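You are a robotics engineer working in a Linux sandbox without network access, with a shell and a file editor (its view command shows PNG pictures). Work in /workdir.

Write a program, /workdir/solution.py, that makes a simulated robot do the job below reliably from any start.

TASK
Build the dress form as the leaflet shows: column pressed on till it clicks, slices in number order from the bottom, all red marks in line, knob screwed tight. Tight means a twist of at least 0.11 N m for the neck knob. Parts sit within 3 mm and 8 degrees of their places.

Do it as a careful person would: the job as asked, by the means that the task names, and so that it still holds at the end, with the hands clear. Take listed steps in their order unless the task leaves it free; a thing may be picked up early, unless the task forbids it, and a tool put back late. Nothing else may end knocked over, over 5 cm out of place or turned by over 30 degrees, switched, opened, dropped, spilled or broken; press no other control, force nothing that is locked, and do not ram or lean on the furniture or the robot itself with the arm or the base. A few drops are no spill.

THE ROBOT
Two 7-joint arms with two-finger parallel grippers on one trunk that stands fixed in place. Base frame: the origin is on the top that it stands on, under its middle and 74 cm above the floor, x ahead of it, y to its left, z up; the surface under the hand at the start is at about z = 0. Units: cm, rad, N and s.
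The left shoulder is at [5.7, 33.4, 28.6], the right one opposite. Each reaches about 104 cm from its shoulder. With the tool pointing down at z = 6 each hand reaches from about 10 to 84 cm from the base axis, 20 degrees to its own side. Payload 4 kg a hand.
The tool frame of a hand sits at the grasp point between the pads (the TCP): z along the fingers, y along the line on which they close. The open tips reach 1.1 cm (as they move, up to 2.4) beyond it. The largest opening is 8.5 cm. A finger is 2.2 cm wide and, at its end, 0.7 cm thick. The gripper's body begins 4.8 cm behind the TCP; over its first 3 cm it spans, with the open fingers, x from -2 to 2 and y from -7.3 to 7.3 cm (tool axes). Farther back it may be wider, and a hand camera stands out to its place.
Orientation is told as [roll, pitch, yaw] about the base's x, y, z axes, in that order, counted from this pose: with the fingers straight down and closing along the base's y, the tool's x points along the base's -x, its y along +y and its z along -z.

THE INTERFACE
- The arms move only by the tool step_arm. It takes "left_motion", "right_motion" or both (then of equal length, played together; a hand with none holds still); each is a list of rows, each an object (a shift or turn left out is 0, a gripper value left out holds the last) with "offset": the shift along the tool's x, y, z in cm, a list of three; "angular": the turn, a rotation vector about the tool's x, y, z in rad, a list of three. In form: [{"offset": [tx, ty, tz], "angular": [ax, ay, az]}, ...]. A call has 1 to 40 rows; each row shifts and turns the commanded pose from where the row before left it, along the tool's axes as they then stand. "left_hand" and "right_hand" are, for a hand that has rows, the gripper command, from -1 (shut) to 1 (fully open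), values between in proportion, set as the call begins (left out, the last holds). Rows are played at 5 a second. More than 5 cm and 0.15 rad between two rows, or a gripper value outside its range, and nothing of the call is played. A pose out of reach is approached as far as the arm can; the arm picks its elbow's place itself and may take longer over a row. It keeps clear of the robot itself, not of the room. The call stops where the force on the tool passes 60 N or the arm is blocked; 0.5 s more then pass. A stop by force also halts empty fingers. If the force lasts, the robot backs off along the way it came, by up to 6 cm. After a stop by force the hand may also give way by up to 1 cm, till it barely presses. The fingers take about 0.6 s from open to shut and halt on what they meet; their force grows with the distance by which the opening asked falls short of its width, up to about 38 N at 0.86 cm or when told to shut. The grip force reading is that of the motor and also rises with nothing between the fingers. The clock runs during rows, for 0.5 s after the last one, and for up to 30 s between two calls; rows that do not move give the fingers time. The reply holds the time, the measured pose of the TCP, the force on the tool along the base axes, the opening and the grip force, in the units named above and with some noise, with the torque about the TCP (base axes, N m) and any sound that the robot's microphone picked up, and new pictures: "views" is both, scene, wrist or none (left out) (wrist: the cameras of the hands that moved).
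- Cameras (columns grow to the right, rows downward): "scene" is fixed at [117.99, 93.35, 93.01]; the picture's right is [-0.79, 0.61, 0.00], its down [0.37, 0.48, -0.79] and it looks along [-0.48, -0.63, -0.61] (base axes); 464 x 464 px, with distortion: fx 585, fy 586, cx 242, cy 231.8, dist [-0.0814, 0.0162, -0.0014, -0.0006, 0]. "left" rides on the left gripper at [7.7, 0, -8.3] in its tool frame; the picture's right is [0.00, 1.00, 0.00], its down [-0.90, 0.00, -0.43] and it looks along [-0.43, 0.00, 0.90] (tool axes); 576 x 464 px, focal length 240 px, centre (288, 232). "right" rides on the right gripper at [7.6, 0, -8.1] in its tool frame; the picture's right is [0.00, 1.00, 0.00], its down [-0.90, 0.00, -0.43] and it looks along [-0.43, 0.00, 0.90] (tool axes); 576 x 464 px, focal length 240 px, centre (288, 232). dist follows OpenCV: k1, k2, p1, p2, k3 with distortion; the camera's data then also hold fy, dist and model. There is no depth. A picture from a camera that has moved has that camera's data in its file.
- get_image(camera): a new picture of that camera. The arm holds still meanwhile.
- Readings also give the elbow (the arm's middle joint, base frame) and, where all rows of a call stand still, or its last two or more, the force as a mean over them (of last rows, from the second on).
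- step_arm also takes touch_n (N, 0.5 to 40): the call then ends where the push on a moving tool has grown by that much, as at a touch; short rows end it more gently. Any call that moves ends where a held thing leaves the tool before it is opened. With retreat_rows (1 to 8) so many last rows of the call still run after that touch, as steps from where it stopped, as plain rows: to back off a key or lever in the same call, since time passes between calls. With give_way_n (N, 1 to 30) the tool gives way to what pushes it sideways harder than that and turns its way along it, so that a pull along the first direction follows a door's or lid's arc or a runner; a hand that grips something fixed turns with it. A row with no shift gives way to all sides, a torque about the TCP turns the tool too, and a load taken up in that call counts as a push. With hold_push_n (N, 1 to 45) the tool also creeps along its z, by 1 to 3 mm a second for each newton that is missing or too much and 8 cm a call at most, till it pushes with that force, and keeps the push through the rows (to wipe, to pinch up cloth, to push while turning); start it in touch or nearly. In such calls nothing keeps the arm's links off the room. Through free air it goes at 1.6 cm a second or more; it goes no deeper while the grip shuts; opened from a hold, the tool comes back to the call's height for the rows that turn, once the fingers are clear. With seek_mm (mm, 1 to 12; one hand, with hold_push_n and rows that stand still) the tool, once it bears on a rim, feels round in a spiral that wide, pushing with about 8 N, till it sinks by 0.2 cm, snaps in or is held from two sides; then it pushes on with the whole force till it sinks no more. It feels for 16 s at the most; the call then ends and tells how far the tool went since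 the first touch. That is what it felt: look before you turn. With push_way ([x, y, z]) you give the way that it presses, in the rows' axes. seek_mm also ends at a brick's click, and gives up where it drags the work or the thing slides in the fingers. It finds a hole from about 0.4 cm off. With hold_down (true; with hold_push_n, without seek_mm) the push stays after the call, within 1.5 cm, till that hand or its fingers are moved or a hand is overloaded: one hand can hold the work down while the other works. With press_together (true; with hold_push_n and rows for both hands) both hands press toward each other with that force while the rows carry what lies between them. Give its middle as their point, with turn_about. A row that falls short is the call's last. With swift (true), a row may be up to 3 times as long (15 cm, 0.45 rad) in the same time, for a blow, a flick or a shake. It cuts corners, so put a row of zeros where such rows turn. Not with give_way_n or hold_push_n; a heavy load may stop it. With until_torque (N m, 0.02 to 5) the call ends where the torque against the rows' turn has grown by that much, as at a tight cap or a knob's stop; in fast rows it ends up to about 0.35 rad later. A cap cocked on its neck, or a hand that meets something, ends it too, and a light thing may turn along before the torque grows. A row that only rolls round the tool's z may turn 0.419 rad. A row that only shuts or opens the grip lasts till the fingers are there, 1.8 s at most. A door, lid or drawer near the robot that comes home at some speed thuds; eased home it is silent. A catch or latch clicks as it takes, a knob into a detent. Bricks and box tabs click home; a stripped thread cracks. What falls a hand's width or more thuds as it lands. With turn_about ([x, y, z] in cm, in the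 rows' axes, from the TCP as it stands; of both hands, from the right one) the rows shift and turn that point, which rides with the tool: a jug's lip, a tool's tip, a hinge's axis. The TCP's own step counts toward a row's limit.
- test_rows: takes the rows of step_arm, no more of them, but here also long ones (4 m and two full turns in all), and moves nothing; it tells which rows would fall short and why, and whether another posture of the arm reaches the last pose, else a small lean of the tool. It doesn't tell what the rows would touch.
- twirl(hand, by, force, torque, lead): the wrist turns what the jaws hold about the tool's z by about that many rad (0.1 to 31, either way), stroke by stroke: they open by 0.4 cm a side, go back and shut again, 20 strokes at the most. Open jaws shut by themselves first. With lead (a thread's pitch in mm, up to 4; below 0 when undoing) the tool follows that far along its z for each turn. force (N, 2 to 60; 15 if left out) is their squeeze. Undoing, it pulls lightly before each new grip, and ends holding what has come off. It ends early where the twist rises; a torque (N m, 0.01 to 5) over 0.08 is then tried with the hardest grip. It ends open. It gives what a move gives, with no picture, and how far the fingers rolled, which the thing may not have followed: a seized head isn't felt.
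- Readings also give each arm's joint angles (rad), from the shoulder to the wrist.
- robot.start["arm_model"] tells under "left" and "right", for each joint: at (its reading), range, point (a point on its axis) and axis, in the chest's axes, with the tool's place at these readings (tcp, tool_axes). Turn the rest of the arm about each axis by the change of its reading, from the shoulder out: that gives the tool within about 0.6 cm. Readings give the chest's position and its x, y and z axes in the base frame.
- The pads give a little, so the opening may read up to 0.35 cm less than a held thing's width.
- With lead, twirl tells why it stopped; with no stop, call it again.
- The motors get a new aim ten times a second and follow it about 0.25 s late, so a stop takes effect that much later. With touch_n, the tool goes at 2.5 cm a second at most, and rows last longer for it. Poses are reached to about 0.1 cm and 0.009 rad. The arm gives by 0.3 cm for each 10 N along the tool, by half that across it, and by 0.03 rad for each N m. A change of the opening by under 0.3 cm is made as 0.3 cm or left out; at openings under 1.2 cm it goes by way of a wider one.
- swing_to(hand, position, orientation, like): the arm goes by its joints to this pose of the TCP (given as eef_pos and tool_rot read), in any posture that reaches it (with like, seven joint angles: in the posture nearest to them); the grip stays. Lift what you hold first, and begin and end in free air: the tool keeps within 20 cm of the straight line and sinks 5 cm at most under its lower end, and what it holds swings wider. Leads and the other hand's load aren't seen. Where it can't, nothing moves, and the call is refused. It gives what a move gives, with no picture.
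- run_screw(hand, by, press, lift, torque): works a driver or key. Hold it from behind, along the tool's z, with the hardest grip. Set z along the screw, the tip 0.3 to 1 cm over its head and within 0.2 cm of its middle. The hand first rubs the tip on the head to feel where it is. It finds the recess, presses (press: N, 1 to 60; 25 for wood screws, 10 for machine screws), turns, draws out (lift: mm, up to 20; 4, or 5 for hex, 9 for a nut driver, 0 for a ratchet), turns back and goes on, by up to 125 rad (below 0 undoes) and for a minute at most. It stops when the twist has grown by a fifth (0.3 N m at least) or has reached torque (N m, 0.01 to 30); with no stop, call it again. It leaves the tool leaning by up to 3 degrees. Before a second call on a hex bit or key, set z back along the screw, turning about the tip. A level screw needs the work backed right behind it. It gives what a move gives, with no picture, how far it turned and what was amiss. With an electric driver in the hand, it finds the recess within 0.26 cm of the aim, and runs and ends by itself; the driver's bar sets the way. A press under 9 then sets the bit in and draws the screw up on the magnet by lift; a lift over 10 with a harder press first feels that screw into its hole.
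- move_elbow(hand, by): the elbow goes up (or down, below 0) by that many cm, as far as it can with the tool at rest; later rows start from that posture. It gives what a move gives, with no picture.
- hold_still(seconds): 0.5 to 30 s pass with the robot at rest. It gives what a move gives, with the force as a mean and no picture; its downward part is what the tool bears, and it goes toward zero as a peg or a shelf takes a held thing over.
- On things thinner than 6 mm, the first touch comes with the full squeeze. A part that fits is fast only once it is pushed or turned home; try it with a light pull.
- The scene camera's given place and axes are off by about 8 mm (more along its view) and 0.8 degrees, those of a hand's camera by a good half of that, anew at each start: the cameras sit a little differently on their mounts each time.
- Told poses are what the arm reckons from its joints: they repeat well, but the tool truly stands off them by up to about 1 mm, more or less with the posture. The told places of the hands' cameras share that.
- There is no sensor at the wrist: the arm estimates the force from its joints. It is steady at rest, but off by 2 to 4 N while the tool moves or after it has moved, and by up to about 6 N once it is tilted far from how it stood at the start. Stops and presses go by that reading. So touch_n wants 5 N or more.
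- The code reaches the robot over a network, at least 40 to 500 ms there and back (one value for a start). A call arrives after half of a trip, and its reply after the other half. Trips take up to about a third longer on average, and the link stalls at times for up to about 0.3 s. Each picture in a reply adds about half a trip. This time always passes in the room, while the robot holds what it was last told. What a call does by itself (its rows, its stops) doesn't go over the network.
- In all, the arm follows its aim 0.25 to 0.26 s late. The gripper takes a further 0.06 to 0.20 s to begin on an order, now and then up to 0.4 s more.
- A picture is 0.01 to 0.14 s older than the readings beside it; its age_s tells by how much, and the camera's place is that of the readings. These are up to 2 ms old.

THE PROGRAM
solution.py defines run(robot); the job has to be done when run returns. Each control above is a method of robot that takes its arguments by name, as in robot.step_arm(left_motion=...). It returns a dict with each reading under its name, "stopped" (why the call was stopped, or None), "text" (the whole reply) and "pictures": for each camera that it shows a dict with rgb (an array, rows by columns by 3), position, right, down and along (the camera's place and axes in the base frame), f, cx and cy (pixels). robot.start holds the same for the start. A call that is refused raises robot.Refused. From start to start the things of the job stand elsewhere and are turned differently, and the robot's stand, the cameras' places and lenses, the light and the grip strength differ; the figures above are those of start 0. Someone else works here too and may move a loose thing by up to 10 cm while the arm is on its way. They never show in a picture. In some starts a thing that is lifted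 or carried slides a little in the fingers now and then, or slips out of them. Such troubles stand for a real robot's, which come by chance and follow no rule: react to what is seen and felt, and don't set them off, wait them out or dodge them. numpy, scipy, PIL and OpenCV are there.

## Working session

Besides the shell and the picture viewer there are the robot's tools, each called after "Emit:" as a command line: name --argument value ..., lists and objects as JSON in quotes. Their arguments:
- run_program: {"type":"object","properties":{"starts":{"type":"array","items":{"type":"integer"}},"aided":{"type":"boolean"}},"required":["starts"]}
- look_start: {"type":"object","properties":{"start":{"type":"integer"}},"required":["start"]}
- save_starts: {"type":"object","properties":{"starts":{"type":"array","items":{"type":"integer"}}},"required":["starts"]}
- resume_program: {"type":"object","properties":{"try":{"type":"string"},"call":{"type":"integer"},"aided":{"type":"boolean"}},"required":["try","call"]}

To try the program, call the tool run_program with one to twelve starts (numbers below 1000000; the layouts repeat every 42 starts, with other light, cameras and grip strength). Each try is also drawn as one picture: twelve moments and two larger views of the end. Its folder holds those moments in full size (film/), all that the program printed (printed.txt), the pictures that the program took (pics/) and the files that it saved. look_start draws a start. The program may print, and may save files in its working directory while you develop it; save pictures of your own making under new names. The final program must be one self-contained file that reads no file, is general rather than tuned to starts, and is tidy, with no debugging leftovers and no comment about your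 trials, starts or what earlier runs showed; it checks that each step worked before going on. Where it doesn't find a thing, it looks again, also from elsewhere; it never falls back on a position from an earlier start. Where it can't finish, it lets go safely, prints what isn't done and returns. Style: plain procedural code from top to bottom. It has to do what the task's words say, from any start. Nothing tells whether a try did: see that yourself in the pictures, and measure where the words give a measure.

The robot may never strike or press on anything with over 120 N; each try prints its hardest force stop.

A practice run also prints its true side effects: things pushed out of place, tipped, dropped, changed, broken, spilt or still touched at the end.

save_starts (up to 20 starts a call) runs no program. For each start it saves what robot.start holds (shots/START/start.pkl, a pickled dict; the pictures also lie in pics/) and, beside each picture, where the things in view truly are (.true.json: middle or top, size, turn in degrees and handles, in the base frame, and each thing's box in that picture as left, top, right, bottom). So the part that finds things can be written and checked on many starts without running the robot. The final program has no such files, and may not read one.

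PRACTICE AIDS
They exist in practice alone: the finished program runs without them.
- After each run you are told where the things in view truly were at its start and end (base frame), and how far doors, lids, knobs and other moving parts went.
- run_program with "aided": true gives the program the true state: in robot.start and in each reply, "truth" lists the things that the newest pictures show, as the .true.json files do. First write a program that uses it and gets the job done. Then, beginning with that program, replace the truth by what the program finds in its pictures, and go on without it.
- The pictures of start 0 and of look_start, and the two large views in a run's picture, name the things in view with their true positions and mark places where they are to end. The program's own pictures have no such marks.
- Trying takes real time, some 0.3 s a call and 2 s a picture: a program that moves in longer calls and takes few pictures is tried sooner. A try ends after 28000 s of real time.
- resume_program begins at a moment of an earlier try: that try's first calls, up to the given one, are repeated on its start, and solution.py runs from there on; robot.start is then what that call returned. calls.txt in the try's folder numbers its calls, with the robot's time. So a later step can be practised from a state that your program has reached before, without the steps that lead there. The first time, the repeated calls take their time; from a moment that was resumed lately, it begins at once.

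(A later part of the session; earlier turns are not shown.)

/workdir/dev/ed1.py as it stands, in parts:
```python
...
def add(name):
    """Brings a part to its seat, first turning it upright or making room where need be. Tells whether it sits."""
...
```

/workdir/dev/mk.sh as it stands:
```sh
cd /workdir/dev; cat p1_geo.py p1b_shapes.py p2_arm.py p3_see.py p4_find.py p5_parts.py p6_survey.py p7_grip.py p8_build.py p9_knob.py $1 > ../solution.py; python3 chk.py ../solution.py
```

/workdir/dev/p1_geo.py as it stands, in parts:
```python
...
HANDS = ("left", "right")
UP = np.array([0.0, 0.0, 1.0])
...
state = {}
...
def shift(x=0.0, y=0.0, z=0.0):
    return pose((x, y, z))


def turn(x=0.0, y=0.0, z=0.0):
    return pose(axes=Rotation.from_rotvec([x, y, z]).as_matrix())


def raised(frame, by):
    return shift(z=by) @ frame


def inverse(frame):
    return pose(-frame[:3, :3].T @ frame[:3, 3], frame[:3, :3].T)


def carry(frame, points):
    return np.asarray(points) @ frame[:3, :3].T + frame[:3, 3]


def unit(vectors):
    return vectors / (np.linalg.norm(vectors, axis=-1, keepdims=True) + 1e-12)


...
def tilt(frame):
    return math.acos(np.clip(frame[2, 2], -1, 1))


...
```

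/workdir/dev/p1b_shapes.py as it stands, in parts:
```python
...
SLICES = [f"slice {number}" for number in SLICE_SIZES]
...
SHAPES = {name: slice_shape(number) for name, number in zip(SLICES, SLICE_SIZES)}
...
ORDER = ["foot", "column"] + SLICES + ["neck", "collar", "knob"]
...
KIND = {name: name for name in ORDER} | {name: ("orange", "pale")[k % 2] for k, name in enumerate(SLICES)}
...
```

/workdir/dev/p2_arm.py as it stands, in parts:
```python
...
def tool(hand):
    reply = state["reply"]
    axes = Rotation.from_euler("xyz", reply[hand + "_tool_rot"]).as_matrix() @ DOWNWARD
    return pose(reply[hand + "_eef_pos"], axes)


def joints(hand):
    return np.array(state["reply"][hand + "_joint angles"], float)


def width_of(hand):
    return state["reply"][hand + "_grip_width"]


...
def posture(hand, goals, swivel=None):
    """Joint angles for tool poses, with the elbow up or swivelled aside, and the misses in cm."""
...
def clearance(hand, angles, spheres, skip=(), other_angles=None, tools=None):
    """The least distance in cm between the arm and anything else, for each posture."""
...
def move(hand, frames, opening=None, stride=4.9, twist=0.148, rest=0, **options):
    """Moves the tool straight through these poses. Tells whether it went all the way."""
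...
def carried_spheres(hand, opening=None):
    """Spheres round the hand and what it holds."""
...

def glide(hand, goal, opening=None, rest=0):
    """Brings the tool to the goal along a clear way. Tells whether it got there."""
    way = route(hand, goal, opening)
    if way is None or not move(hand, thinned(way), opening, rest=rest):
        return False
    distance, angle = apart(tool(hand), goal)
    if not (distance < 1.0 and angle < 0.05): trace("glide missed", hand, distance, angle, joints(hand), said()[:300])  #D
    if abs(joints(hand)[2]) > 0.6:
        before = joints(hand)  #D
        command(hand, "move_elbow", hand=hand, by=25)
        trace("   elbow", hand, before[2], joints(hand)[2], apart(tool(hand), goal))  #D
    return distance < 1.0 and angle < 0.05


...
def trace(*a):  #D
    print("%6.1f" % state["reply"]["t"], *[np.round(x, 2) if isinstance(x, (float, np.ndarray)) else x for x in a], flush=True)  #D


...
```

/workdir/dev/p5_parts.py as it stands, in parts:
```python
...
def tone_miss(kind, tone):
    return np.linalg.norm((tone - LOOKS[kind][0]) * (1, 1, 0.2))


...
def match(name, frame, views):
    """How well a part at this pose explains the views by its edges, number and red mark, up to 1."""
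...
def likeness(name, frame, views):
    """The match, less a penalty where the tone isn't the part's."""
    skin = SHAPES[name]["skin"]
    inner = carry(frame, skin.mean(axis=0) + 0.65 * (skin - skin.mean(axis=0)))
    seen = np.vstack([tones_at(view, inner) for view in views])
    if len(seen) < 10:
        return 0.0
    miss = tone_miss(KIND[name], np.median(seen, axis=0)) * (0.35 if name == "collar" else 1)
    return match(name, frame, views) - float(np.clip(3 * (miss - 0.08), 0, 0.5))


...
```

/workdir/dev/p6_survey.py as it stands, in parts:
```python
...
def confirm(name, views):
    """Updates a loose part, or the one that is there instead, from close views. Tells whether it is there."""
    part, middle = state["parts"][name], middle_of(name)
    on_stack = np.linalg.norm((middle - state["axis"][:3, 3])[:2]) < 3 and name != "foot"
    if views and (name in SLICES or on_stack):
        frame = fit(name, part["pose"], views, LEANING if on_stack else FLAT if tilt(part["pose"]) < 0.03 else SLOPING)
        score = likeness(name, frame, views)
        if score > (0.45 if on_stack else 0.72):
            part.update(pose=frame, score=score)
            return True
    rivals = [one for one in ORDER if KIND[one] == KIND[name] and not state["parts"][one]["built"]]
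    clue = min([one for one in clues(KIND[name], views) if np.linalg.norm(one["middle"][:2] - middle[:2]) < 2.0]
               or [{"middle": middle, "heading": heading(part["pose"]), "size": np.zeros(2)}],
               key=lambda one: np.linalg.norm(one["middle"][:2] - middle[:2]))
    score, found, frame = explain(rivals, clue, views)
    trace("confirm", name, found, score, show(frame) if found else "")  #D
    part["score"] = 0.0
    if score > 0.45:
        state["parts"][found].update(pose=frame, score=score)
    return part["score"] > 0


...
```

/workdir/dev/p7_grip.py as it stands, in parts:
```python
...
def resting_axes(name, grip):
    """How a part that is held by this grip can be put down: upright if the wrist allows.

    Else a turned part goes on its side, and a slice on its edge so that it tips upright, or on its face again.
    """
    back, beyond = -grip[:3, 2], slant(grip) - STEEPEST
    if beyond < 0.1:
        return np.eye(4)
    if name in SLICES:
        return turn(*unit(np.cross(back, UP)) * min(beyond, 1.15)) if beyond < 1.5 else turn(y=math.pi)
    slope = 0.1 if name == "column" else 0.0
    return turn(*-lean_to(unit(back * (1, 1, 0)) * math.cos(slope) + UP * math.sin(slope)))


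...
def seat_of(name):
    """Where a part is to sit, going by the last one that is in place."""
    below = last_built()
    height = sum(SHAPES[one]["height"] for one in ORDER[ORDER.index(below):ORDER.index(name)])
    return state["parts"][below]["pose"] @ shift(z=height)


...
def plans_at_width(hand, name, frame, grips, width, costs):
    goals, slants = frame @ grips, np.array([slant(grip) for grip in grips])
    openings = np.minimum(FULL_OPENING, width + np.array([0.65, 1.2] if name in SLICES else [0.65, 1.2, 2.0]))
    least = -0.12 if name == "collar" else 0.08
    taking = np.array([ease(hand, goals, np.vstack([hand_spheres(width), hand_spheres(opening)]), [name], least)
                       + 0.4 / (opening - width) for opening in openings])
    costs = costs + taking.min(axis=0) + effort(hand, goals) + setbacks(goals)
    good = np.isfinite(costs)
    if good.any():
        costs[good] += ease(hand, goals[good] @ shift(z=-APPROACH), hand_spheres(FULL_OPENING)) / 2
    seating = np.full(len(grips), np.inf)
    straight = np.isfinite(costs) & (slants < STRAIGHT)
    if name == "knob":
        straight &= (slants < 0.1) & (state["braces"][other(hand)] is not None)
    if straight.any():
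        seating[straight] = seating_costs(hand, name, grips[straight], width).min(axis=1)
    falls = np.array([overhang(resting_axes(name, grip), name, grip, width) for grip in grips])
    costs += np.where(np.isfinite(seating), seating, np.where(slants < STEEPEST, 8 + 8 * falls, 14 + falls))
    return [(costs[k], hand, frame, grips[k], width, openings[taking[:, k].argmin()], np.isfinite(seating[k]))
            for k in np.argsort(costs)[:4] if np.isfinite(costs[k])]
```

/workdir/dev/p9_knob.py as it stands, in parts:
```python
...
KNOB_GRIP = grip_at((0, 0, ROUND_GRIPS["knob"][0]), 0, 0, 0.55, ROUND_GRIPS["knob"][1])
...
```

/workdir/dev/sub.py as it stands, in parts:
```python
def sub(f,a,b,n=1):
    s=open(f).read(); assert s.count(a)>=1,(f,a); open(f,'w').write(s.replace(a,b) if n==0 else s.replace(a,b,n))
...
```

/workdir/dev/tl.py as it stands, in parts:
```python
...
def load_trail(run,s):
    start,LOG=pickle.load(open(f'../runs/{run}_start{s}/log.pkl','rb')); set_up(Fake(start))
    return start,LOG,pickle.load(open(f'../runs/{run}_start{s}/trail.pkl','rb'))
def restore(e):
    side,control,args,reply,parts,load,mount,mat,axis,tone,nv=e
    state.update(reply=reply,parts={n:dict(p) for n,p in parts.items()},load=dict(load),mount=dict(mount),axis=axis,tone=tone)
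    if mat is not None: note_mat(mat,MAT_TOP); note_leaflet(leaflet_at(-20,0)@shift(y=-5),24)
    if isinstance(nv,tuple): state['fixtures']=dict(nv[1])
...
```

```bash
cd /workdir/dev; cat p9_knob.py; cat tl.py mkres.py t67.py
```

```text
# ---------------------------------------------------------------- screwing the knob on

KNOB_GRIP = grip_at((0, 0, ROUND_GRIPS["knob"][0]), 0, 0, 0.55, ROUND_GRIPS["knob"][1])
BRACE_RISE, PITCH_MM, TWIST = 12.0, 1.0, 0.2


def bracing_plan(hand):
    """How this hand can hold the top slice from the side while the other turns the knob, or None.

    Tells the tool's pose, the width held and the elbow's swivel.
    """
    half_width, front, back = SLICE_SIZES[len(SLICES)]
    options = np.array([(quarter, lean, swivel) for quarter in range(4) for swivel in (0, -0.8, 0.8, -1.6, 1.6)
                        for lean in (1.57, -1.57, -1.48, -1.39)])
    widths = np.where(options[:, 0] % 2, 2 * half_width, front + back)
    goals = np.array([state["parts"][SLICES[-1]]["pose"] @ shift(0, (back - front) / 2 * (1 - quarter % 2), 0.25)
                      @ turn(z=quarter * math.pi / 2) @ shift(-0.8 * np.sign(lean))
                      @ grip_at((0, 0, 0), 0, lean, 0, width, 1.1 * np.sign(lean))
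                      for (quarter, lean, _), width in zip(options, widths)])
    skip, spheres = ORDER[-6:], hand_spheres(6.0)
    costs = 0.8 * (options[:, 0] % 2) + 0.1 * np.abs(options[:, 2]) + setbacks(goals)
    for stage in (raised(goals, BRACE_RISE), goals):
        angles, miss = posture(hand, stage, options[:, 2])
        room = joint_room(hand, angles)
        gaps = clearance(hand, angles, spheres, skip, parked_joints(other(hand)), stage)
        across = np.maximum(0, angles[:, 0] * (1 if hand == "right" else -1) - 0.9)
        costs += np.where((miss < 0.15) & (room > 0.07) & (gaps > 1.0),
                          2 * np.maximum(0, 0.3 - room) + 0.3 * np.maximum(0, 2.5 - gaps) + 3 * across, np.inf)
    turning = posture(other(hand), seats("knob") @ KNOB_GRIP)[0]
    gaps = np.min([clearance(hand, angles, spheres, skip, theirs, goals) for theirs in turning], axis=0)
    costs += np.where(gaps > 0.5, 0.6 * np.maximum(0, 2.5 - gaps), np.inf)
    k = np.argmin(costs)
    trace("bracing plan", hand, costs[k], options[k], gaps[k])  #D
    return (goals[k], widths[k], options[k, 2]) if np.isfinite(costs[k]) else None


def brace(hand):
    """Takes hold of the top slice from the side, so that the slices don't turn with the knob. Tells whether it did."""
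    goal, width, swivel = state["braces"][hand]
    park(other(hand))
    park(hand)
    if any(swing(hand, raised(goal, BRACE_RISE + more), swivel) for more in (0, 5, 10)):
        move(hand, [raised(goal, 6)], FULL_OPENING, rest=1)
        trace("brace", hand, joints(hand), apart(tool(hand), raised(goal, 6)))  #D
        if apart(tool(hand), raised(goal, 6))[0] < 0.5 and close_on(hand, goal, width, min(FULL_OPENING, width + 2.5), UP):
            state["bracing"] = hand
            return True
        move(hand, [raised(goal, BRACE_RISE)])
        park(hand)
    state["failed"].append(goal)
    return False


def unbrace():
    """Lets go of the top slice and takes that hand away."""
    hand, state["bracing"] = state["bracing"], None
    if hand:
        move(hand, [], min(FULL_OPENING, width_of(hand) + 2.5), rest=5)
        move(hand, [raised(aim(hand), by) for by in (0.5, 1.5, 3, 6, BRACE_RISE)])
        park(hand)


def pull_on(hand):
    """The upward force on a hand."""
    return state["reply"][hand + "_ft_force"][2]


def roll_of(hand, angles):
    """The last joint's angle, counted the way that tightens a right-hand thread."""
    arm = state["arm"][hand]
    return angles[..., 6] * np.sign(arm["axes"][6] @ arm["tool"][:3, 2])


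def start_thread(hand):
    """Sets the held knob on the stud and turns it on a little. Tells whether it then stands a light pull."""
    grip = inverse(state["load"][hand][1])
    rolls = roll_of(hand, posture(hand, seats("knob") @ grip)[0])
    spin = np.argmin(seating_costs(hand, "knob", grip[None], width_of(hand))[0] + 0.7 * rolls) * math.pi / 4
    for offset in OFFSETS:
        goal = line_up(hand, spin) if holds(hand) else None
        if goal is None:
            break
        lower_on(hand, shift(*offset) @ goal)
        axis, by = shift(*offset) @ seat_of("knob"), np.clip(2.7 - roll_of(hand, joints(hand)), 0.2, 4.6)
        move(hand, [axis @ turn(z=-step) @ inverse(axis) @ aim(hand) for step in np.arange(0.14, by, 0.14)],
             rest=1, hold_push_n=5)
        trace("   first turn", by, joints(hand), (tool(hand) - goal)[:3, 3] * 10, state["reply"][hand + "_ft_force"], said()[:200])  #D
        move(hand, [raised(aim(hand), 0.2)], rest=2)
        bearing, before = tool(hand), pull_on(other(hand))
        for _ in range(5):
            move(hand, [raised(aim(hand), 0.3)], stride=0.15, rest=2)
            trace("   pull", (tool(hand) - bearing)[:3, 3] * 10, state["reply"][hand + "_ft_force"], pull_on(other(hand)) - before, said()[:200])  #D
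            if holds(hand) and pull_on(other(hand)) - before > 2.0:
                move(hand, [bearing], stride=0.3)
                return True
    return False


def knob_gap(hand):
    """Looks at the knob from above and aslant. Tells how far it stands above its seat, or None where it isn't there."""
    seat = seat_of("knob")
    views = [look_at(seat[:3, 3] + UP, 15, [hand], leans=leans) for leans in ((0, 0.2), (0.6, 0.8, 1.0))]
    views = [view for view in views if view]
    frame = fit("knob", raised(seat, 0.25), views, (0.2, 0.2, 0.3, 0.005, 0.005, 0.01))
    score = match("knob", frame, views)
    trace("   knob", show(frame), (frame - seat)[:3, 3] * 10, score)  #D
    state["parts"]["knob"].update(pose=frame, score=score)
    return (frame - seat)[2, 3] if score > 0.35 else None


def tighten(hand):
    """Turns the knob down its thread. Tells whether the twist has risen to what it should be."""
    grip = raised(seat_of("knob") @ KNOB_GRIP, 0.25)[:3, 3]
    for _ in range(5):
        move(hand, [], ROUND_GRIPS["knob"][1] + 0.9, rest=3)
        move(hand, [tool_at(grip, yaw_and_lean(tool(hand))[0])], stride=0.5, rest=1)
        command(hand, "twirl", hand=hand, by=31, force=20, torque=TWIST, lead=PITCH_MM)
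        trace("   twirl", joints(hand)[[2, 6]], (tool(hand)[:3, 3] - grip) * 10, width_of(hand), width_of(other(hand)), said()[:250])  #D
        tight = "rose to the torque" in state["reply"]["text"]
        if tight:
            break
    move(hand, [raised(aim(hand), by) for by in (0.7, 1.7, 3.2, 5)])
    return tight


def reach_knob(hand):
    """Brings the open hand over the knob on the stud. Tells whether it got there."""
    goals = raised(seats("knob") @ KNOB_GRIP, 4)
    best = np.argmin(ease(hand, goals, hand_spheres(FULL_OPENING)) + effort(hand, goals))
    return travel(hand, goals[best], FULL_OPENING, rest=1)


def screw_on(hand):
    """Screws the knob on while the other hand holds the top slice, and notes whether it is down and tight."""
    knob = state["parts"]["knob"]
    if brace(other(hand)) and (start_thread(hand) if holds(hand) else reach_knob(hand)):
        state["load"][hand] = None
        knob["pose"] = raised(seat_of("knob"), 0.5)
        for _ in range(2):
            tight, gap = tighten(hand), knob_gap(hand)
            knob["built"] = tight and gap is not None and gap < 0.35
            if knob["built"] or gap is None or not reach_knob(hand):
                break
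    park(hand)
    unbrace()


# ---------------------------------------------------------------- the job

def work_on(name):
    """Takes a part one step on: to its seat, or upright onto the mat. Tells whether the work can go on."""
    if not (find(name) or find(name)):
        return False
    frame = state["parts"][name]["pose"]
    if name == "foot":
        note_foot()
        return True
    if name == "knob":
        state["braces"] = {hand: bracing_plan(hand) for hand in HANDS}
        turners = [hand for hand in HANDS if state["braces"][other(hand)]]
        if not turners:
            return False
        if apart(frame, seat_of(name))[0] < 1.0 and tilt(frame) < 0.25:
            screw_on(turners[0])
            return True
    elif note_seated(name):
        return True
    if name == "collar" and abs(frame[2, 3] - POST_TOP) < 0.2 and tilt(frame) < 0.05:
        state["fixtures"]["post"] = block(frame, *disc(0.6, -POST_TOP, 0))
    plans = grip_plans(name)
    if not plans:
        make_room(name)
    elif pick(name, plans[0]):
        hand, final = plans[0][1], plans[0][6]
        if final:
            (screw_on if name == "knob" else mount)(hand)
        if holds(hand):
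            put_down(hand)
    return not any(holds(hand) for hand in HANDS)


def stand_back():
    """Lets go of what the hands still hold and takes them away."""
    for hand in HANDS:
        if holds(hand):
            put_down(hand)
    for hand in HANDS:
        park(hand)


def missing():
    return [name for name in ORDER if not state["parts"][name]["built"]]


def run(robot):
    set_up(robot)
    try:  #D
        build()  #D
    finally:  #D
        import pickle  #D
        pickle.dump((robot.start, state["views"]), open("log.pkl", "wb"))  #D
        pickle.dump(state["trail"], open("trail.pkl", "wb"))  #D


def build():  #D
    tries = dict.fromkeys(ORDER, 0)
    going = survey()
    while going and missing() and tries[missing()[0]] < 14:
        tries[missing()[0]] += 1
        going = work_on(missing()[0])
    stand_back()
    print("Not in place: " + ", ".join(missing()) if missing() else "The dress form is built and its knob is tight.")
exec(open('/workdir/dev/ld.py').read())
def load_trail(run,s):
    start,LOG=pickle.load(open(f'../runs/{run}_start{s}/log.pkl','rb')); set_up(Fake(start))
    return start,LOG,pickle.load(open(f'../runs/{run}_start{s}/trail.pkl','rb'))
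def restore(e):
    side,control,args,reply,parts,load,mount,mat,axis,tone,nv=e
    state.update(reply=reply,parts={n:dict(p) for n,p in parts.items()},load=dict(load),mount=dict(mount),axis=axis,tone=tone)
    if mat is not None: note_mat(mat,MAT_TOP); note_leaflet(leaflet_at(-20,0)@shift(y=-5),24)
    if isinstance(nv,tuple): state['fixtures']=dict(nv[1])
def frames_of(start,rows):
    F=[];f=start
    for r in rows:
        f=f@pose(r['offset'],Rotation.from_rotvec(r.get('angular',[0,0,0])).as_matrix()); F.append(f)
    return np.array(F)
# usage: mkres.py run start time -> res.py: a run() that carries on from that moment
import base64,zlib
exec(open('/workdir/dev/tl.py').read())
run_,s,t=sys.argv[1],sys.argv[2],float(sys.argv[3])
start,LOG,T=load_trail(run_,s)
k=[i for i,e in enumerate(T) if e[3]['t']>t][0]; e=T[k]
st={k:v for k,v in start.items() if k in('arm_model','chest position')}
blob=base64.b64encode(zlib.compress(pickle.dumps((st,dict(parts=e[4],load=e[5],mount=e[6],mat=e[7],axis=e[8],tone=e[9],fixtures=e[10][1]))))).decode()
open('res.py','w').write('''

def run(robot):
    import pickle, base64, zlib
    st, saved = pickle.loads(zlib.decompress(base64.b64decode("%s")))
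    robot.start.update(st)
    set_up(robot)
    state.update(saved)
    state["opening"] = {hand: width_of(hand) for hand in HANDS}
    try:
        tries, going = dict.fromkeys(ORDER, 0), True
        while going and missing() and tries[missing()[0]] < 14:
            tries[missing()[0]] += 1
            going = work_on(missing()[0])
        stand_back()
        print("missing", missing())
    finally:
        pickle.dump((robot.start, state["views"]), open("log.pkl", "wb"))
        pickle.dump(state["trail"], open("trail.pkl", "wb"))
'''%blob)
print(e[3]['t'],e[5],{n:p['built'] for n,p in e[4].items() if not p['built']})
exec(open('/workdir/dev/tl.py').read())
start,LOG,T=load_trail('020',20)
e=[e for e in T if e[3]['t']>1500][0]; restore(e); state['opening']['left']=width_of('left')
h='left'; goal=parking(h)[0]; sp=carried_spheres(h)
print(joints(h),joint_room(h,joints(h)[None]),clearance(h,joints(h)[None],sp,tools=tool(h)[None]))
for fam in (arcs,sweeps):
    W=fam(h,goal); tr,good=play(h,joints(h),W); print(fam.__name__,len(W),good.sum())
    if fam is arcs:
        for k in range(3): print(tr[k,:8,3].round(2),tr[k,:8,5].round(2),joint_room(h,tr[k,:8]).round(2),follow(h,tr[k,:8],W[k,:8],0)[1].round(2))
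    for w,t in list(zip(W[good],tr[good]))[:3]: print(clearance(h,t,sp,tools=w).round(1))
ims=[]
for t,f in ((760.5,(54.72,-18.01,3.19)),(781.9,0),(805.0,0),(835.8,0),(884.6,0)):
    e=[e for e in T if e[3]['t']>t+0.2][0]; restore(e); v=load_view(LOG[e[10][0]-1]); n='slice 14'
    e0=[e for e in T if e[3]['t']<t][-1]; fr=e0[4][n]['pose']
    seen=fit(n,fr,[v],(0.2, 0.2, 0.03, 0.01, 0.01, 0.05))
    print(t,'agree %.2f match %.2f like %.2f'%(agreement(n,seen,[v]),match(n,seen,[v]),likeness(n,seen,[v])),'elev %.2f'%unit(carry(inverse(seen),camera(v)[:3,3]))[2],'label %.2f'%label_match(n,seen,[v]))
    ims.append(overlay(v,[(n,seen)],size=300))
cv2.imwrite('/tmp/m.png',np.hstack(ims)[...,::-1])
```

```bash
cd /workdir/dev; mkdir -p old6; cp p*.py old6/; cat ld.py; cat > t68.py <<'E'
exec(open('/workdir/dev/tl.py').read())
start,LOG,T=load_trail('020',20)
for e in T[-22:]:
    restore(e); print(e[3]['t'],e[0],e[1],tool('left')[:3,3].round(2),joints('left').round(2),round(width_of('left'),2), (e[3]['stopped'] or '')[:80])
print(seat_of('knob')[:3,3])
E
OMP_NUM_THREADS=1 python3 t68.py; tail -40 ../runs/020_start20/printed.txt | cut -c1-260
```

```text
import pickle,sys,os,glob,time,json
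D=os.path.dirname(os.path.abspath('/workdir/dev/x'))
for f in sorted(glob.glob('/workdir/dev/p[0-9]*.py')): exec(compile(open(f).read(),f,'exec'))
from dv import save
np.set_printoptions(precision=3,suppress=True,linewidth=180)
class Fake:
    class Refused(Exception): pass
    def __init__(s,start): s.start=start
def old_view(L,w=8.53):
    h=L['hand']
    if h=='scene': return make_view(L['pic'])
    state['reply']={h+'_eef_pos':L['tool'][:3,3],h+'_tool_rot':Rotation.from_matrix(L['tool'][:3,:3]@DOWNWARD).as_euler('xyz'),h+'_grip_width':w}
    return make_view(L['pic'],h)
def overlay(view,items,centre=None,half=None,size=400,dots=True):
    if centre is None:
        px=project(view,carry(items[0][1],SHAPES[items[0][0]]['skin'])); centre=(px.min(0)+px.max(0))/2; half=half or max(20,(px.max(0)-px.min(0)).max()*0.62)
    s=size/(2*half)
    M=np.array([[s,0,size/2-s*centre[0]],[0,s,size/2-s*centre[1]]])
    im=cv2.warpAffine(view['picture']['rgb'],M,(size,size),flags=cv2.INTER_CUBIC)
    for name,frame in items:
        if not dots: break
        pts,n,w=visible_edges(view,name,frame)
        if len(pts)==0: continue
        for p in project(view,carry(frame,pts))*s+M[:,2]:
            cv2.circle(im,(int(round(p[0]*16)),int(round(p[1]*16))),16,(0,255,255),-1,cv2.LINE_AA,4)
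    return im
def fmt(T): return '%7.2f %7.2f %6.2f yaw %6.1f tilt %4.1f'%(*T[:3,3],math.degrees(heading(T)),math.degrees(tilt(T)))
def truth_items(start):
    T={}
    for t in start['truth']:
        if t['name']=='form slice':
            k=min(SLICE_SIZES,key=lambda k:abs(2*SLICE_SIZES[k][0]-t['size'][0])+abs(SLICE_SIZES[k][1]+SLICE_SIZES[k][2]-t['size'][1]))
            a,f,b=SLICE_SIZES[k]
            T[SLICES[k-1]]=(level((*t['centre'][:2],t['foot_top_z'][0]),math.radians(t['yaw']))@shift(y=(f-b)/2),t['tilt'],t)
        else: T[t['name'][5:]]=(level((*t['centre'][:2],t['foot_top_z'][0]),math.radians(t['yaw'])),t['tilt'],t)
    return T
def side_view(view,frame,ur,vr,res=0.016):
    ax=frame[:3,2]; u=unit(np.cross(ax,camera(view)[:3,3]-frame[:3,3]))
    a,b=np.meshgrid(np.arange(ur[0],ur[1],res),np.arange(vr[1],vr[0],-res))
    im=sample(view['picture']['rgb'],project(view,frame[:3,3]+a[...,None]*u+b[...,None]*ax))
    im=np.ascontiguousarray(np.clip((im/255.)**0.75*300,0,255).astype(np.uint8))
    for i in np.arange(np.ceil(ur[0]*2),ur[1]*2):
        for j in np.arange(np.ceil(vr[0]*2),vr[1]*2):
            cv2.circle(im,(int((i/2-ur[0])/res+.5),int((vr[1]-j/2)/res+.5)),2 if (i%2==0 and j%2==0) else 1,(255,0,0) if i==0 or j==0 else (0,200,255),-1)
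    return im
def ray_hit(view,px,z):
    c=camera(view);p=view['picture']; d=c[:3,:3]@[(px[0]+.5-p['cx'])/p['f'],(px[1]+.5-p['cy'])/p['f'],1]
    return c[:3,3]+d*(z-c[2,3])/d[2]
def load_view(L):
    h=L['hand']
    if not h: return make_view(L['picture'])
    state['reply']=dict(state['reply']); state['reply'].update({h+'_eef_pos':L['tool'][:3,3],h+'_tool_rot':Rotation.from_matrix(L['tool'][:3,:3]@DOWNWARD).as_euler('xyz'),h+'_grip_width':L['opening']})
    return make_view(L['picture'],h)
def load_survey(s,run='*'):
    start,LOG=pickle.load(open(sorted(glob.glob(f'../runs/{run}_start{s}/log.pkl'))[0 if run=='*' else -1],'rb')); set_up(Fake(start))
    return start,[load_view(L) for L in LOG]
1666.5 right step_arm [64.17  4.38 32.24] [ 0.45  1.05 -0.16  0.08  0.16  2.01  1.66] 3.68 
1669.2 right step_arm [64.17  4.37 32.24] [ 0.45  1.05 -0.16  0.08  0.16  2.01  1.66] 3.68 
1673.0 right step_arm [64.18  4.38 32.23] [ 0.45  1.05 -0.16  0.08  0.16  2.01  1.66] 3.68 
1680.8 right step_arm [64.18  4.37 32.26] [ 0.45  1.05 -0.16  0.08  0.16  2.01  1.66] 3.68 
1683.0 right step_arm [64.17  4.37 32.24] [ 0.45  1.05 -0.16  0.08  0.16  2.01  1.66] 3.68 
1686.8 right step_arm [64.18  4.38 32.25] [ 0.45  1.05 -0.16  0.07  0.16  2.02  1.66] 3.68 
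1720.0 right step_arm [64.18  4.37 32.26] [ 0.45  1.05 -0.16  0.07  0.16  2.02  1.66] 3.68 
1724.0 right step_arm [64.19  4.37 32.26] [ 0.45  1.05 -0.16  0.07  0.16  2.02  1.66] 3.68 
1757.5 right step_arm [64.18  4.37 32.27] [ 0.45  1.05 -0.16  0.07  0.16  2.02  1.66] 3.68 
1762.4 right step_arm [64.19  4.36 32.26] [ 0.45  1.06 -0.16  0.06  0.16  2.02  1.66] 3.68 
1766.9 right step_arm [64.19  4.37 32.27] [ 0.45  1.06 -0.16  0.06  0.16  2.02  1.66] 3.68 
1769.0 right step_arm [64.2   4.38 32.27] [ 0.45  1.06 -0.16  0.06  0.16  2.02  1.66] 3.68 
1802.2 right step_arm [64.18  4.37 32.27] [ 0.45  1.06 -0.16  0.06  0.16  2.02  1.66] 3.68 
1807.2 right step_arm [64.18  4.37 32.27] [ 0.45  1.06 -0.16  0.06  0.16  2.02  1.66] 3.68 
1811.7 right step_arm [64.18  4.37 32.27] [ 0.45  1.06 -0.16  0.06  0.16  2.02  1.66] 3.68 
1817.5 right step_arm [64.19  4.37 32.27] [ 0.45  1.06 -0.16  0.06  0.16  2.02  1.66] 3.68 
1821.9 right step_arm [64.2   4.4  32.27] [ 0.45  1.06 -0.16  0.06  0.16  2.02  1.66] 3.68 
1826.8 right step_arm [64.19  4.38 32.27] [ 0.45  1.06 -0.16  0.06  0.16  2.02  1.66] 3.68 
1831.2 right step_arm [64.19  4.35 32.26] [ 0.45  1.06 -0.16  0.06  0.16  2.02  1.66] 3.68 
1836.1 right step_arm [64.19  4.37 32.26] [ 0.45  1.06 -0.16  0.06  0.16  2.02  1.66] 3.68 
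1840.5 right step_arm [64.19  4.36 32.26] [ 0.45  1.06 -0.16  0.06  0.16  2.02  1.66] 3.68 
1845.2 right step_arm [64.19  4.37 32.27] [ 0.45  1.06 -0.16  0.06  0.16  2.02  1.66] 3.68 
[64.239  4.209 26.4  ]
1769.0 no glide left [ 0.45  1.06 -0.16  0.06  0.16  2.02  1.66] [53.8 39.4 18.7] (2.0943951023931953, array([-0.12124356, -0.07      ,  0.        ])) [0.]
1769.0 no glide left [ 0.45  1.06 -0.16  0.06  0.16  2.02  1.66] [62.6 30.6 18.7] (-0.5235987755982994, array([ 0.07      ,  0.12124356, -0.        ])) [0.]
1769.0 no glide left [ 0.45  1.06 -0.16  0.06  0.16  2.02  1.66] [51.4 37.1 18.7] (2.6179938779914944, array([-0.07      , -0.12124356,  0.        ])) [0.]
1769.0 no glide left [ 0.45  1.06 -0.16  0.06  0.16  2.02  1.66] [62.6 37.1 18.7] (0.5235987755982988, array([-0.07      ,  0.12124356,  0.        ])) [0.12]
1769.0 no glide left [ 0.45  1.06 -0.16  0.06  0.16  2.02  1.66] [45.2 39.4 18.7] (1.0471975511965976, array([-0.12124356,  0.07      ,  0.        ])) [0.]
1769.0 no glide left [ 0.45  1.06 -0.16  0.06  0.16  2.02  1.66] [42.  40.3 18.7] (1.5707963267948963, array([-1.40000000e-01,  3.10862447e-17,  0.00000000e+00])) [0.]
1769.0 no glide left [ 0.45  1.06 -0.16  0.06  0.16  2.02  1.66] [38.8 39.4 18.7] (2.0943951023931953, array([-0.12124356, -0.07      ,  0.        ])) [0.]
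1769.0 no glide left [ 0.45  1.06 -0.16  0.06  0.16  2.02  1.66] [45.2 28.2 18.7] (-1.0471975511965974, array([ 0.12124356,  0.07      , -0.        ])) [0.]
1769.0 no glide left [ 0.45  1.06 -0.16  0.06  0.16  2.02  1.66] [42.  27.4 18.7] (-1.5707963267948968, array([ 1.40000000e-01, -3.10862447e-17,  0.00000000e+00])) [0.]
1769.0 no glide left [ 0.45  1.06 -0.16  0.06  0.16  2.02  1.66] [36.4 37.  18.7] (2.6179938779914944, array([-0.07      , -0.12124356,  0.        ])) [0.12]
1769.0 no glide left [ 0.45  1.06 -0.16  0.06  0.16  2.02  1.66] [45.3 18.4 18.7] (1.0471975511965976, array([-0.12124356,  0.07      ,  0.        ])) [0.]
1769.0 no glide left [ 0.45  1.06 -0.16  0.06  0.16  2.02  1.66] [47.6 16.  18.7] (0.5235987755982988, array([-0.07      ,  0.12124356,  0.        ])) [0.]
1769.0 no glide left [ 0.45  1.06 -0.16  0.06  0.16  2.02  1.66] [42.  19.3 18.7] (1.5707963267948963, array([-1.40000000e-01,  3.10862447e-17,  0.00000000e+00])) [0.]
1769.0 no glide left [ 0.45  1.06 -0.16  0.06  0.16  2.02  1.66] [38.8 18.4 18.7] (2.0943951023931953, array([-0.12124356, -0.07      ,  0.        ])) [0.]
1769.0 no glide left [ 0.45  1.06 -0.16  0.06  0.16  2.02  1.66] [36.4 16.  18.7] (2.6179938779914944, array([-0.07      , -0.12124356,  0.        ])) [0.]
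1769.0 no glide left [ 0.45  1.06 -0.16  0.06  0.16  2.02  1.66] [35.6 12.8 18.7] (3.141592653589793, array([-1.71450552e-17, -1.40000000e-01,  0.00000000e+00])) [0.]
1769.0 no glide left [ 0.45  1.06 -0.16  0.06  0.16  2.02  1.66] [60.3 18.4 18.7] (1.0471975511965976, array([-0.12124356,  0.07      ,  0.        ])) [0.]
1769.0 no glide left [ 0.45  1.06 -0.16  0.06  0.16  2.02  1.66] [57.  19.3 18.7] (1.5707963267948963, array([-1.40000000e-01,  3.10862447e-17,  0.00000000e+00])) [0.]
1769.0 no glide left [ 0.45  1.06 -0.16  0.06  0.16  2.02  1.66] [53.8 18.4 18.7] (2.0943951023931953, array([-0.12124356, -0.07      ,  0.        ])) [0.]
1769.0 no glide left [ 0.45  1.06 -0.16  0.06  0.16  2.02  1.66] [51.4 16.1 18.7] (2.6179938779914944, array([-0.07      , -0.12124356,  0.        ])) [0.]
1769.0 no glide left [ 0.45  1.06 -0.16  0.06  0.16  2.02  1.66] [50.6 12.8 18.7] (3.141592653589793, array([-1.71450552e-17, -1.40000000e-01,  0.00000000e+00])) [0.]
1769.0 no glide left [ 0.45  1.06 -0.16  0.06  0.16  2.02  1.66] [51.4  9.6 18.7] (-2.6179938779914944, array([ 0.07      , -0.12124356,  0.        ])) [0.]
1769.0 no glide left [ 0.45  1.06 -0.16  0.06  0.16  2.02  1.66] [70.8 18.4 18.7] (2.0943951023931953, array([-0.12124356, -0.07      ,  0.        ])) [0.]
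1769.0 no glide left [ 0.45  1.06 -0.16  0.06  0.16  2.02  1.66] [73.9 18.4 19. ] (1.0350555689415903, array([-0.12148272, -0.129019  ,  0.        ])) [0.]
1769.0 no glide left [ 0.45  1.06 -0.16  0.06  0.16  2.02  1.66] [74.9 20.8 18. ] (1.0335825472282858, array([-0.26266579, -0.06967981,  0.        ])) [0.]
1769.0 no glide left [ 0.45  1.06 -0.16  0.06  0.16  2.02  1.66] [70.7 19.3 18.4] (1.5567267165490397, array([-0.14093275, -0.19868464,  0.        ])) [0.]
1769.0 no glide left [ 0.45  1.06 -0.16  0.06  0.16  2.02  1.66] [71.7 21.6 17.5] (1.56079779162777, array([-0.28188958, -0.14001556,  0.        ])) [0.]
1769.0 no glide left [ 0.45  1.06 -0.16  0.06  0.16  2.02  1.66] [74.  22.5 17.1] (1.5707963267948963, array([-3.4000000e-01,  5.5805063e-17,  0.0000000e+00])) [0.]
1769.0 no glide left [ 0.45  1.06 -0.16  0.06  0.16  2.02  1.66] [47. 54. 34.] (2.4, array([ 0., -0.,  0.])) [0.]
1802.2 no glide left [ 0.45  1.06 -0.16  0.06  0.16  2.02  1.66] [47. 54. 34.] (2.4, array([ 0., -0.,  0.])) [0.]
1807.2 no glide left [ 0.45  1.06 -0.16  0.06  0.16  2.02  1.66] [47. 54. 34.] (2.4, array([ 0., -0.,  0.])) [0.]
1811.7 no glide left [ 0.45  1.06 -0.16  0.06  0.16  2.02  1.66] [47. 54. 34.] (2.4, array([ 0., -0.,  0.])) [0.]
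1817.5 no glide left [ 0.45  1.06 -0.16  0.06  0.16  2.02  1.66] [47. 54. 34.] (2.4, array([ 0., -0.,  0.])) [0.]
1821.9 no glide left [ 0.45  1.06 -0.16  0.06  0.16  2.02  1.66] [47. 54. 34.] (2.4, array([ 0., -0.,  0.])) [0.]
1826.8 no glide left [ 0.45  1.06 -0.16  0.06  0.16  2.02  1.66] [47. 54. 34.] (2.4, array([ 0., -0.,  0.])) [0.]
1831.2 no glide left [ 0.45  1.06 -0.16  0.06  0.16  2.02  1.66] [47. 54. 34.] (2.4, array([ 0., -0.,  0.])) [0.]
1836.1 no glide left [ 0.45  1.06 -0.16  0.06  0.16  2.02  1.66] [47. 54. 34.] (2.4, array([ 0., -0.,  0.])) [0.]
1840.5 looked again 9 [('knob', 0.0)]
1840.5 no glide left [ 0.45  1.06 -0.16  0.06  0.16  2.02  1.66] [47. 54. 34.] (2.4, array([ 0., -0.,  0.])) [0.]
missing ['knob']
```

```bash
cd /workdir/dev; cat > e1.py <<'E'
from sub import *
sub('p2_arm.py','''def glide(hand, goal, opening=None, rest=0):
    """Brings the tool to the goal along a clear way. Tells whether it got there."""
    way = route''','''def draw_in(hand):
    """Bends a stretched arm by bringing its tool a little toward the shoulder, where that way is clear."""
    inward = unit((state["arm"][hand]["points"][0] - tool(hand)[:3, 3]) * (1, 1, 0))
    frames = np.array([shift(*by * inward) @ tool(hand) for by in (0, 0.3, 0.8, 1.6, 3)])
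    gaps = clearance(hand, np.tile(joints(hand), (len(frames), 1)), carried_spheres(hand), tools=frames)
    trace("draw in", hand, joints(hand), gaps)  #D
    if gaps.min() > min(0.1, gaps[0] - 0.1):
        move(hand, list(frames[1:]), rest=2)


def glide(hand, goal, opening=None, rest=0):
    """Brings the tool to the goal along a clear way. Tells whether it got there."""
    if joints(hand)[3] < 0.25:
        draw_in(hand)
    way = route''')
sub('p5_parts.py','''    miss = tone_miss(KIND[name], np.median(seen, axis=0)) * (0.35 if name == "collar" else 1)
''','''    fickle = name == "collar" or name in SLICES and tilt(frame) > 1.2
    miss = tone_miss(KIND[name], np.median(seen, axis=0)) * (0.35 if fickle else 1)
''')
sub('p5_parts.py','''    """The match, less a penalty where the tone isn't the part's."""''','''    """The match, less a penalty where the tone isn't the part's; a small one for what gleams or lies in shade."""''')
sub('p6_survey.py','''    if views and (name in SLICES or on_stack):''','''    if views and (on_stack or name in SLICES and part["score"] > 0.5):''')
sub('p7_grip.py','''        return turn(*unit(np.cross(back, UP)) * min(beyond, 1.15)) if beyond < 1.5 else turn(y=math.pi)
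''','''        tipping = 0.6 if name == SLICES[-1] else 1.15
        return turn(*unit(np.cross(back, UP)) * min(beyond, tipping)) if beyond < 1.5 else turn(y=math.pi)
''')
sub('p7_grip.py','14 + falls))','14 + 2 * falls))')
E
python3 e1.py; sh mk.sh; cat t64.py; cat > t69.py <<'E'
exec(open('/workdir/dev/tl.py').read())
import re
seen=set()
for d in sorted(glob.glob('../runs/01[0-9]_start*'),reverse=True):
    run_,s=re.match(r'.*/(\d+)_start(\d+)',d).groups()
    if int(s)%42 in seen or not os.path.exists(d+'/trail.pkl'): continue
    try:
        start,LOG,T=load_trail(run_,s)
        e=[e for e in T if e[8] is not None][0]; restore(e)
    except Exception as x: continue
    seen.add(int(s)%42)
    top=state['axis']@shift(z=sum(SHAPES[n]['height'] for n in ORDER[:-1]))
    out=[]
    for h in HANDS:
        a,m=posture(h,np.array([raised(top@KNOB_GRIP,r) for r in (0,5)]))
        out.append((a[:,3].round(2),m.round(1)))
    near=sorted((round(float(min(np.linalg.norm((carry(p['pose'],SHAPES[n]['skin'])-state['axis'][:3,3])[:,:2],axis=1))-4.8),1),n) for n,p in state['parts'].items() if n!='foot' and p['pose'] is not None)[:2]
    print(run_,s,int(s)%42,state['axis'][:2,3].round(1),carry(inverse(state['mat']),state['axis'][:3,3])[:2].round(1),out,near)
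E
OMP_NUM_THREADS=1 python3 t69.py
```

```text
unused: ['label', 'slice_shape'] dups: []
exec(open('/workdir/dev/tl.py').read())
start,LOG,T=load_trail('019',20)
k=[i for i,e in enumerate(T) if e[3]['t']>742.2][0]; restore(T[k]); nv=T[k][10][0]; rep=T[k][3]
V=[load_view(L) for L in LOG[nv-1:nv+4]]; state['reply']=rep
n='slice 14'; print(fmt(state['parts'][n]['pose']),state['parts'][n]['score'])
t=time.time(); print(confirm(n,V[:2]),time.time()-t)
DEBUG=1
t=time.time(); search('pale',V[2:]); print(fmt(state['parts'][n]['pose']),state['parts'][n]['score'],time.time()-t)
t=time.time(); print(confirm(n,V[:2]),time.time()-t)
f=state['parts'][n]['pose']
cv2.imwrite('/tmp/m.png',np.hstack([overlay(v,[(n,f)],size=300) for v in V])[...,::-1])
for P in grip_plans(n)[:6]: print('%.1f'%P[0],P[1],'slant %.2f world %.2f w %.2f'%(slant(P[3]),slant(P[2]@P[3]),P[4]))
P=grip_plans(n)[0]; state['load'][P[1]]=(n,inverse(P[3])); state['parts'][n]['pose']=None; state['reply']=dict(rep); state['reply'][P[1]+'_grip_width']=P[4]
t=time.time(); g=place_to_put(P[1],[]); print(fmt(g),slant(g@P[3]),time.time()-t)
# upside-down slices
for n in ('slice 2','slice 6','slice 10','slice 13'):
  state['load']={h:None for h in HANDS}; state['reply']=rep; keep=dict(state['parts'][n])
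  state['parts']['slice 14']['pose']=None
  for f,_ in overturned_rests(n,np.array([52,-20,2.]),0.7)[::2]:
    state['load']={h:None for h in HANDS}; state['reply']=rep
    for m in ORDER[ORDER.index(n):]: state['parts'][m].update(pose=None,built=False)
    for m in SLICES[:SLICES.index(n)]:
        if not state['parts'][m]['built']: state['parts'][m].update(pose=seat_of(m),built=True)
    state['parts'][n].update(pose=f,built=False)
    Ps=grip_plans(n)
    if not Ps: print(n,'tilt %.0f'%math.degrees(tilt(f)),'NONE'); continue
    P=Ps[0]; state['load'][P[1]]=(n,inverse(P[3])); state['parts'][n]['pose']=None; state['reply']=dict(rep); state['reply'][P[1]+'_grip_width']=P[4]
    g=place_to_put(P[1],[])
    print(n,'tilt %.0f'%math.degrees(tilt(f)),'%.1f'%P[0],P[1],'slant %.2f world %.2f w %.2f ->'%(slant(P[3]),slant(P[2]@P[3]),P[4]),None if g is None else (fmt(g),round(slant(g@P[3]),2)))
019 29 29 [51.5  6.9] [2.5 0. ] [(array([1.18, 1.04]), array([0., 0.])), (array([0.76, 0.55]), array([0., 0.]))] [(3.8, 'column'), (6.1, 'slice 9')]
019 28 28 [54.1  2.1] [0.  0.1] [(array([0.96, 0.79]), array([0., 0.])), (array([0.82, 0.63]), array([0., 0.]))] [(3.1, 'slice 1'), (3.6, 'slice 11')]
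019 27 27 [50.2  0.3] [ 1.7 -2.3] [(array([1.07, 0.91]), array([0., 0.])), (array([1.05, 0.9 ]), array([0., 0.]))] [(4.3, 'column'), (4.8, 'slice 11')]
019 26 26 [56.6  1.9] [2.5 0. ] [(array([0.83, 0.64]), array([0., 0.])), (array([0.7 , 0.46]), array([0., 0.]))] [(3.6, 'slice 1'), (3.7, 'slice 11')]
019 25 25 [48.5 -3.2] [2.5 0. ] [(array([1.03, 0.87]), array([0., 0.])), (array([1.21, 1.06]), array([0., 0.]))] [(4.1, 'slice 5'), (4.4, 'slice 1')]
019 24 24 [56.5  2. ] [2.5 0. ] [(array([0.84, 0.65]), array([0., 0.])), (array([0.7 , 0.46]), array([0., 0.]))] [(3.6, 'slice 1'), (3.9, 'column')]
019 23 23 [48.4 -3.2] [2.5 0. ] [(array([1.03, 0.87]), array([0., 0.])), (array([1.21, 1.07]), array([0., 0.]))] [(3.7, 'slice 11'), (4.4, 'column')]
019 22 22 [51.5  7. ] [2.5 0. ] [(array([1.19, 1.04]), array([0., 0.])), (array([0.76, 0.54]), array([0., 0.]))] [(4.8, 'slice 1'), (5.3, 'column')]
019 21 21 [51.6  7. ] [ 2.5 -0. ] [(array([1.18, 1.04]), array([0., 0.])), (array([0.75, 0.54]), array([0., 0.]))] [(3.0, 'column'), (3.6, 'slice 1')]
019 20 20 [64.2  4.2] [10.2  2.3] [(array([0.36, 0.15]), array([ 0. , 33.2])), (array([0.15, 0.15]), array([ 66. , 117.4]))] [(6.3, 'slice 11'), (7.3, 'slice 9')]
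018 91 7 [51.5  7. ] [2.5 0. ] [(array([1.18, 1.04]), array([0., 0.])), (array([0.76, 0.54]), array([0., 0.]))] [(4.5, 'slice 1'), (6.0, 'slice 9')]
018 85 1 [49.6 10.1] [8.2 0.1] [(array([1.31, 1.17]), array([0., 0.])), (array([0.71, 0.48]), array([0., 0.]))] [(6.1, 'slice 11'), (7.3, 'slice 9')]
017 61 19 [51.5  7. ] [ 2.5 -0. ] [(array([1.18, 1.04]), array([0., 0.])), (array([0.76, 0.54]), array([0., 0.]))] [(3.6, 'slice 1'), (3.7, 'slice 11')]
017 55 13 [51.5  7. ] [2.5 0. ] [(array([1.18, 1.04]), array([0., 0.])), (array([0.76, 0.54]), array([0., 0.]))] [(2.5, 'column'), (3.6, 'slice 1')]
017 51 9 [45.5  6. ] [ 2.5 -0. ] [(array([1.36, 1.23]), array([0., 0.])), (array([1.04, 0.88]), array([0., 0.]))] [(3.0, 'column'), (3.6, 'slice 1')]
017 48 6 [51.6  6.9] [ 2.5 -0. ] [(array([1.18, 1.03]), array([0., 0.])), (array([0.76, 0.54]), array([0., 0.]))] [(3.0, 'column'), (3.7, 'slice 1')]
017 47 5 [56.5  2. ] [2.5 0. ] [(array([0.84, 0.65]), array([0., 0.])), (array([0.7 , 0.46]), array([0., 0.]))] [(2.0, 'column'), (3.6, 'slice 1')]
017 46 4 [49.2  2.4] [2.5 0. ] [(array([1.16, 1.02]), array([0., 0.])), (array([1.03, 0.87]), array([0., 0.]))] [(3.3, 'column'), (3.7, 'slice 11')]
017 42 0 [51.6  7. ] [ 2.5 -0. ] [(array([1.18, 1.03]), array([0., 0.])), (array([0.75, 0.54]), array([0., 0.]))] [(3.6, 'slice 1'), (3.7, 'slice 11')]
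017 17 17 [56.5  2. ] [2.5 0. ] [(array([0.84, 0.65]), array([0., 0.])), (array([0.7 , 0.46]), array([0., 0.]))] [(3.1, 'slice 1'), (4.9, 'column')]
017 16 16 [51.5  7. ] [2.5 0.2] [(array([1.18, 1.04]), array([0., 0.])), (array([0.75, 0.54]), array([0., 0.]))] [(4.2, 'slice 11'), (5.4, 'slice 1')]
017 11 11 [56.4  2. ] [2.5 0. ] [(array([0.85, 0.66]), array([0., 0.])), (array([0.7 , 0.46]), array([0., 0.]))] [(3.6, 'slice 1'), (4.1, 'column')]
016 8 8 [51.6  6.9] [2.5 0. ] [(array([1.18, 1.04]), array([0., 0.])), (array([0.76, 0.54]), array([0., 0.]))] [(4.1, 'slice 1'), (5.4, 'slice 11')]
016 3 3 [56.6 11.9] [2.5 0. ] [(array([1.08, 0.92]), array([0., 0.])), (array([0.15, 0.15]), array([ 32.5, 105.2]))] [(3.6, 'slice 1'), (3.7, 'slice 11')]
016 2 2 [45.5  6.1] [ 2.5 -0. ] [(array([1.37, 1.23]), array([0., 0.])), (array([1.04, 0.88]), array([0., 0.]))] [(3.6, 'slice 1'), (3.7, 'slice 11')]
016 18 18 [49.2  2.5] [ 2.5 -0.1] [(array([1.16, 1.02]), array([0., 0.])), (array([1.02, 0.86]), array([0., 0.]))] [(3.6, 'slice 1'), (3.7, 'slice 11')]
016 15 15 [56.6  1.4] [ 2.5 -0. ] [(array([0.82, 0.62]), array([0., 0.])), (array([0.72, 0.49]), array([0., 0.]))] [(3.4, 'column'), (3.7, 'slice 11')]
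016 12 12 [49.2  2.5] [ 2.5 -0. ] [(array([1.17, 1.02]), array([0., 0.])), (array([1.02, 0.86]), array([0., 0.]))] [(3.7, 'slice 1'), (3.7, 'slice 11')]
016 10 10 [51.5  7. ] [ 2.5 -0. ] [(array([1.18, 1.04]), array([0., 0.])), (array([0.76, 0.55]), array([0., 0.]))] [(3.2, 'slice 9'), (3.7, 'slice 11')]
```

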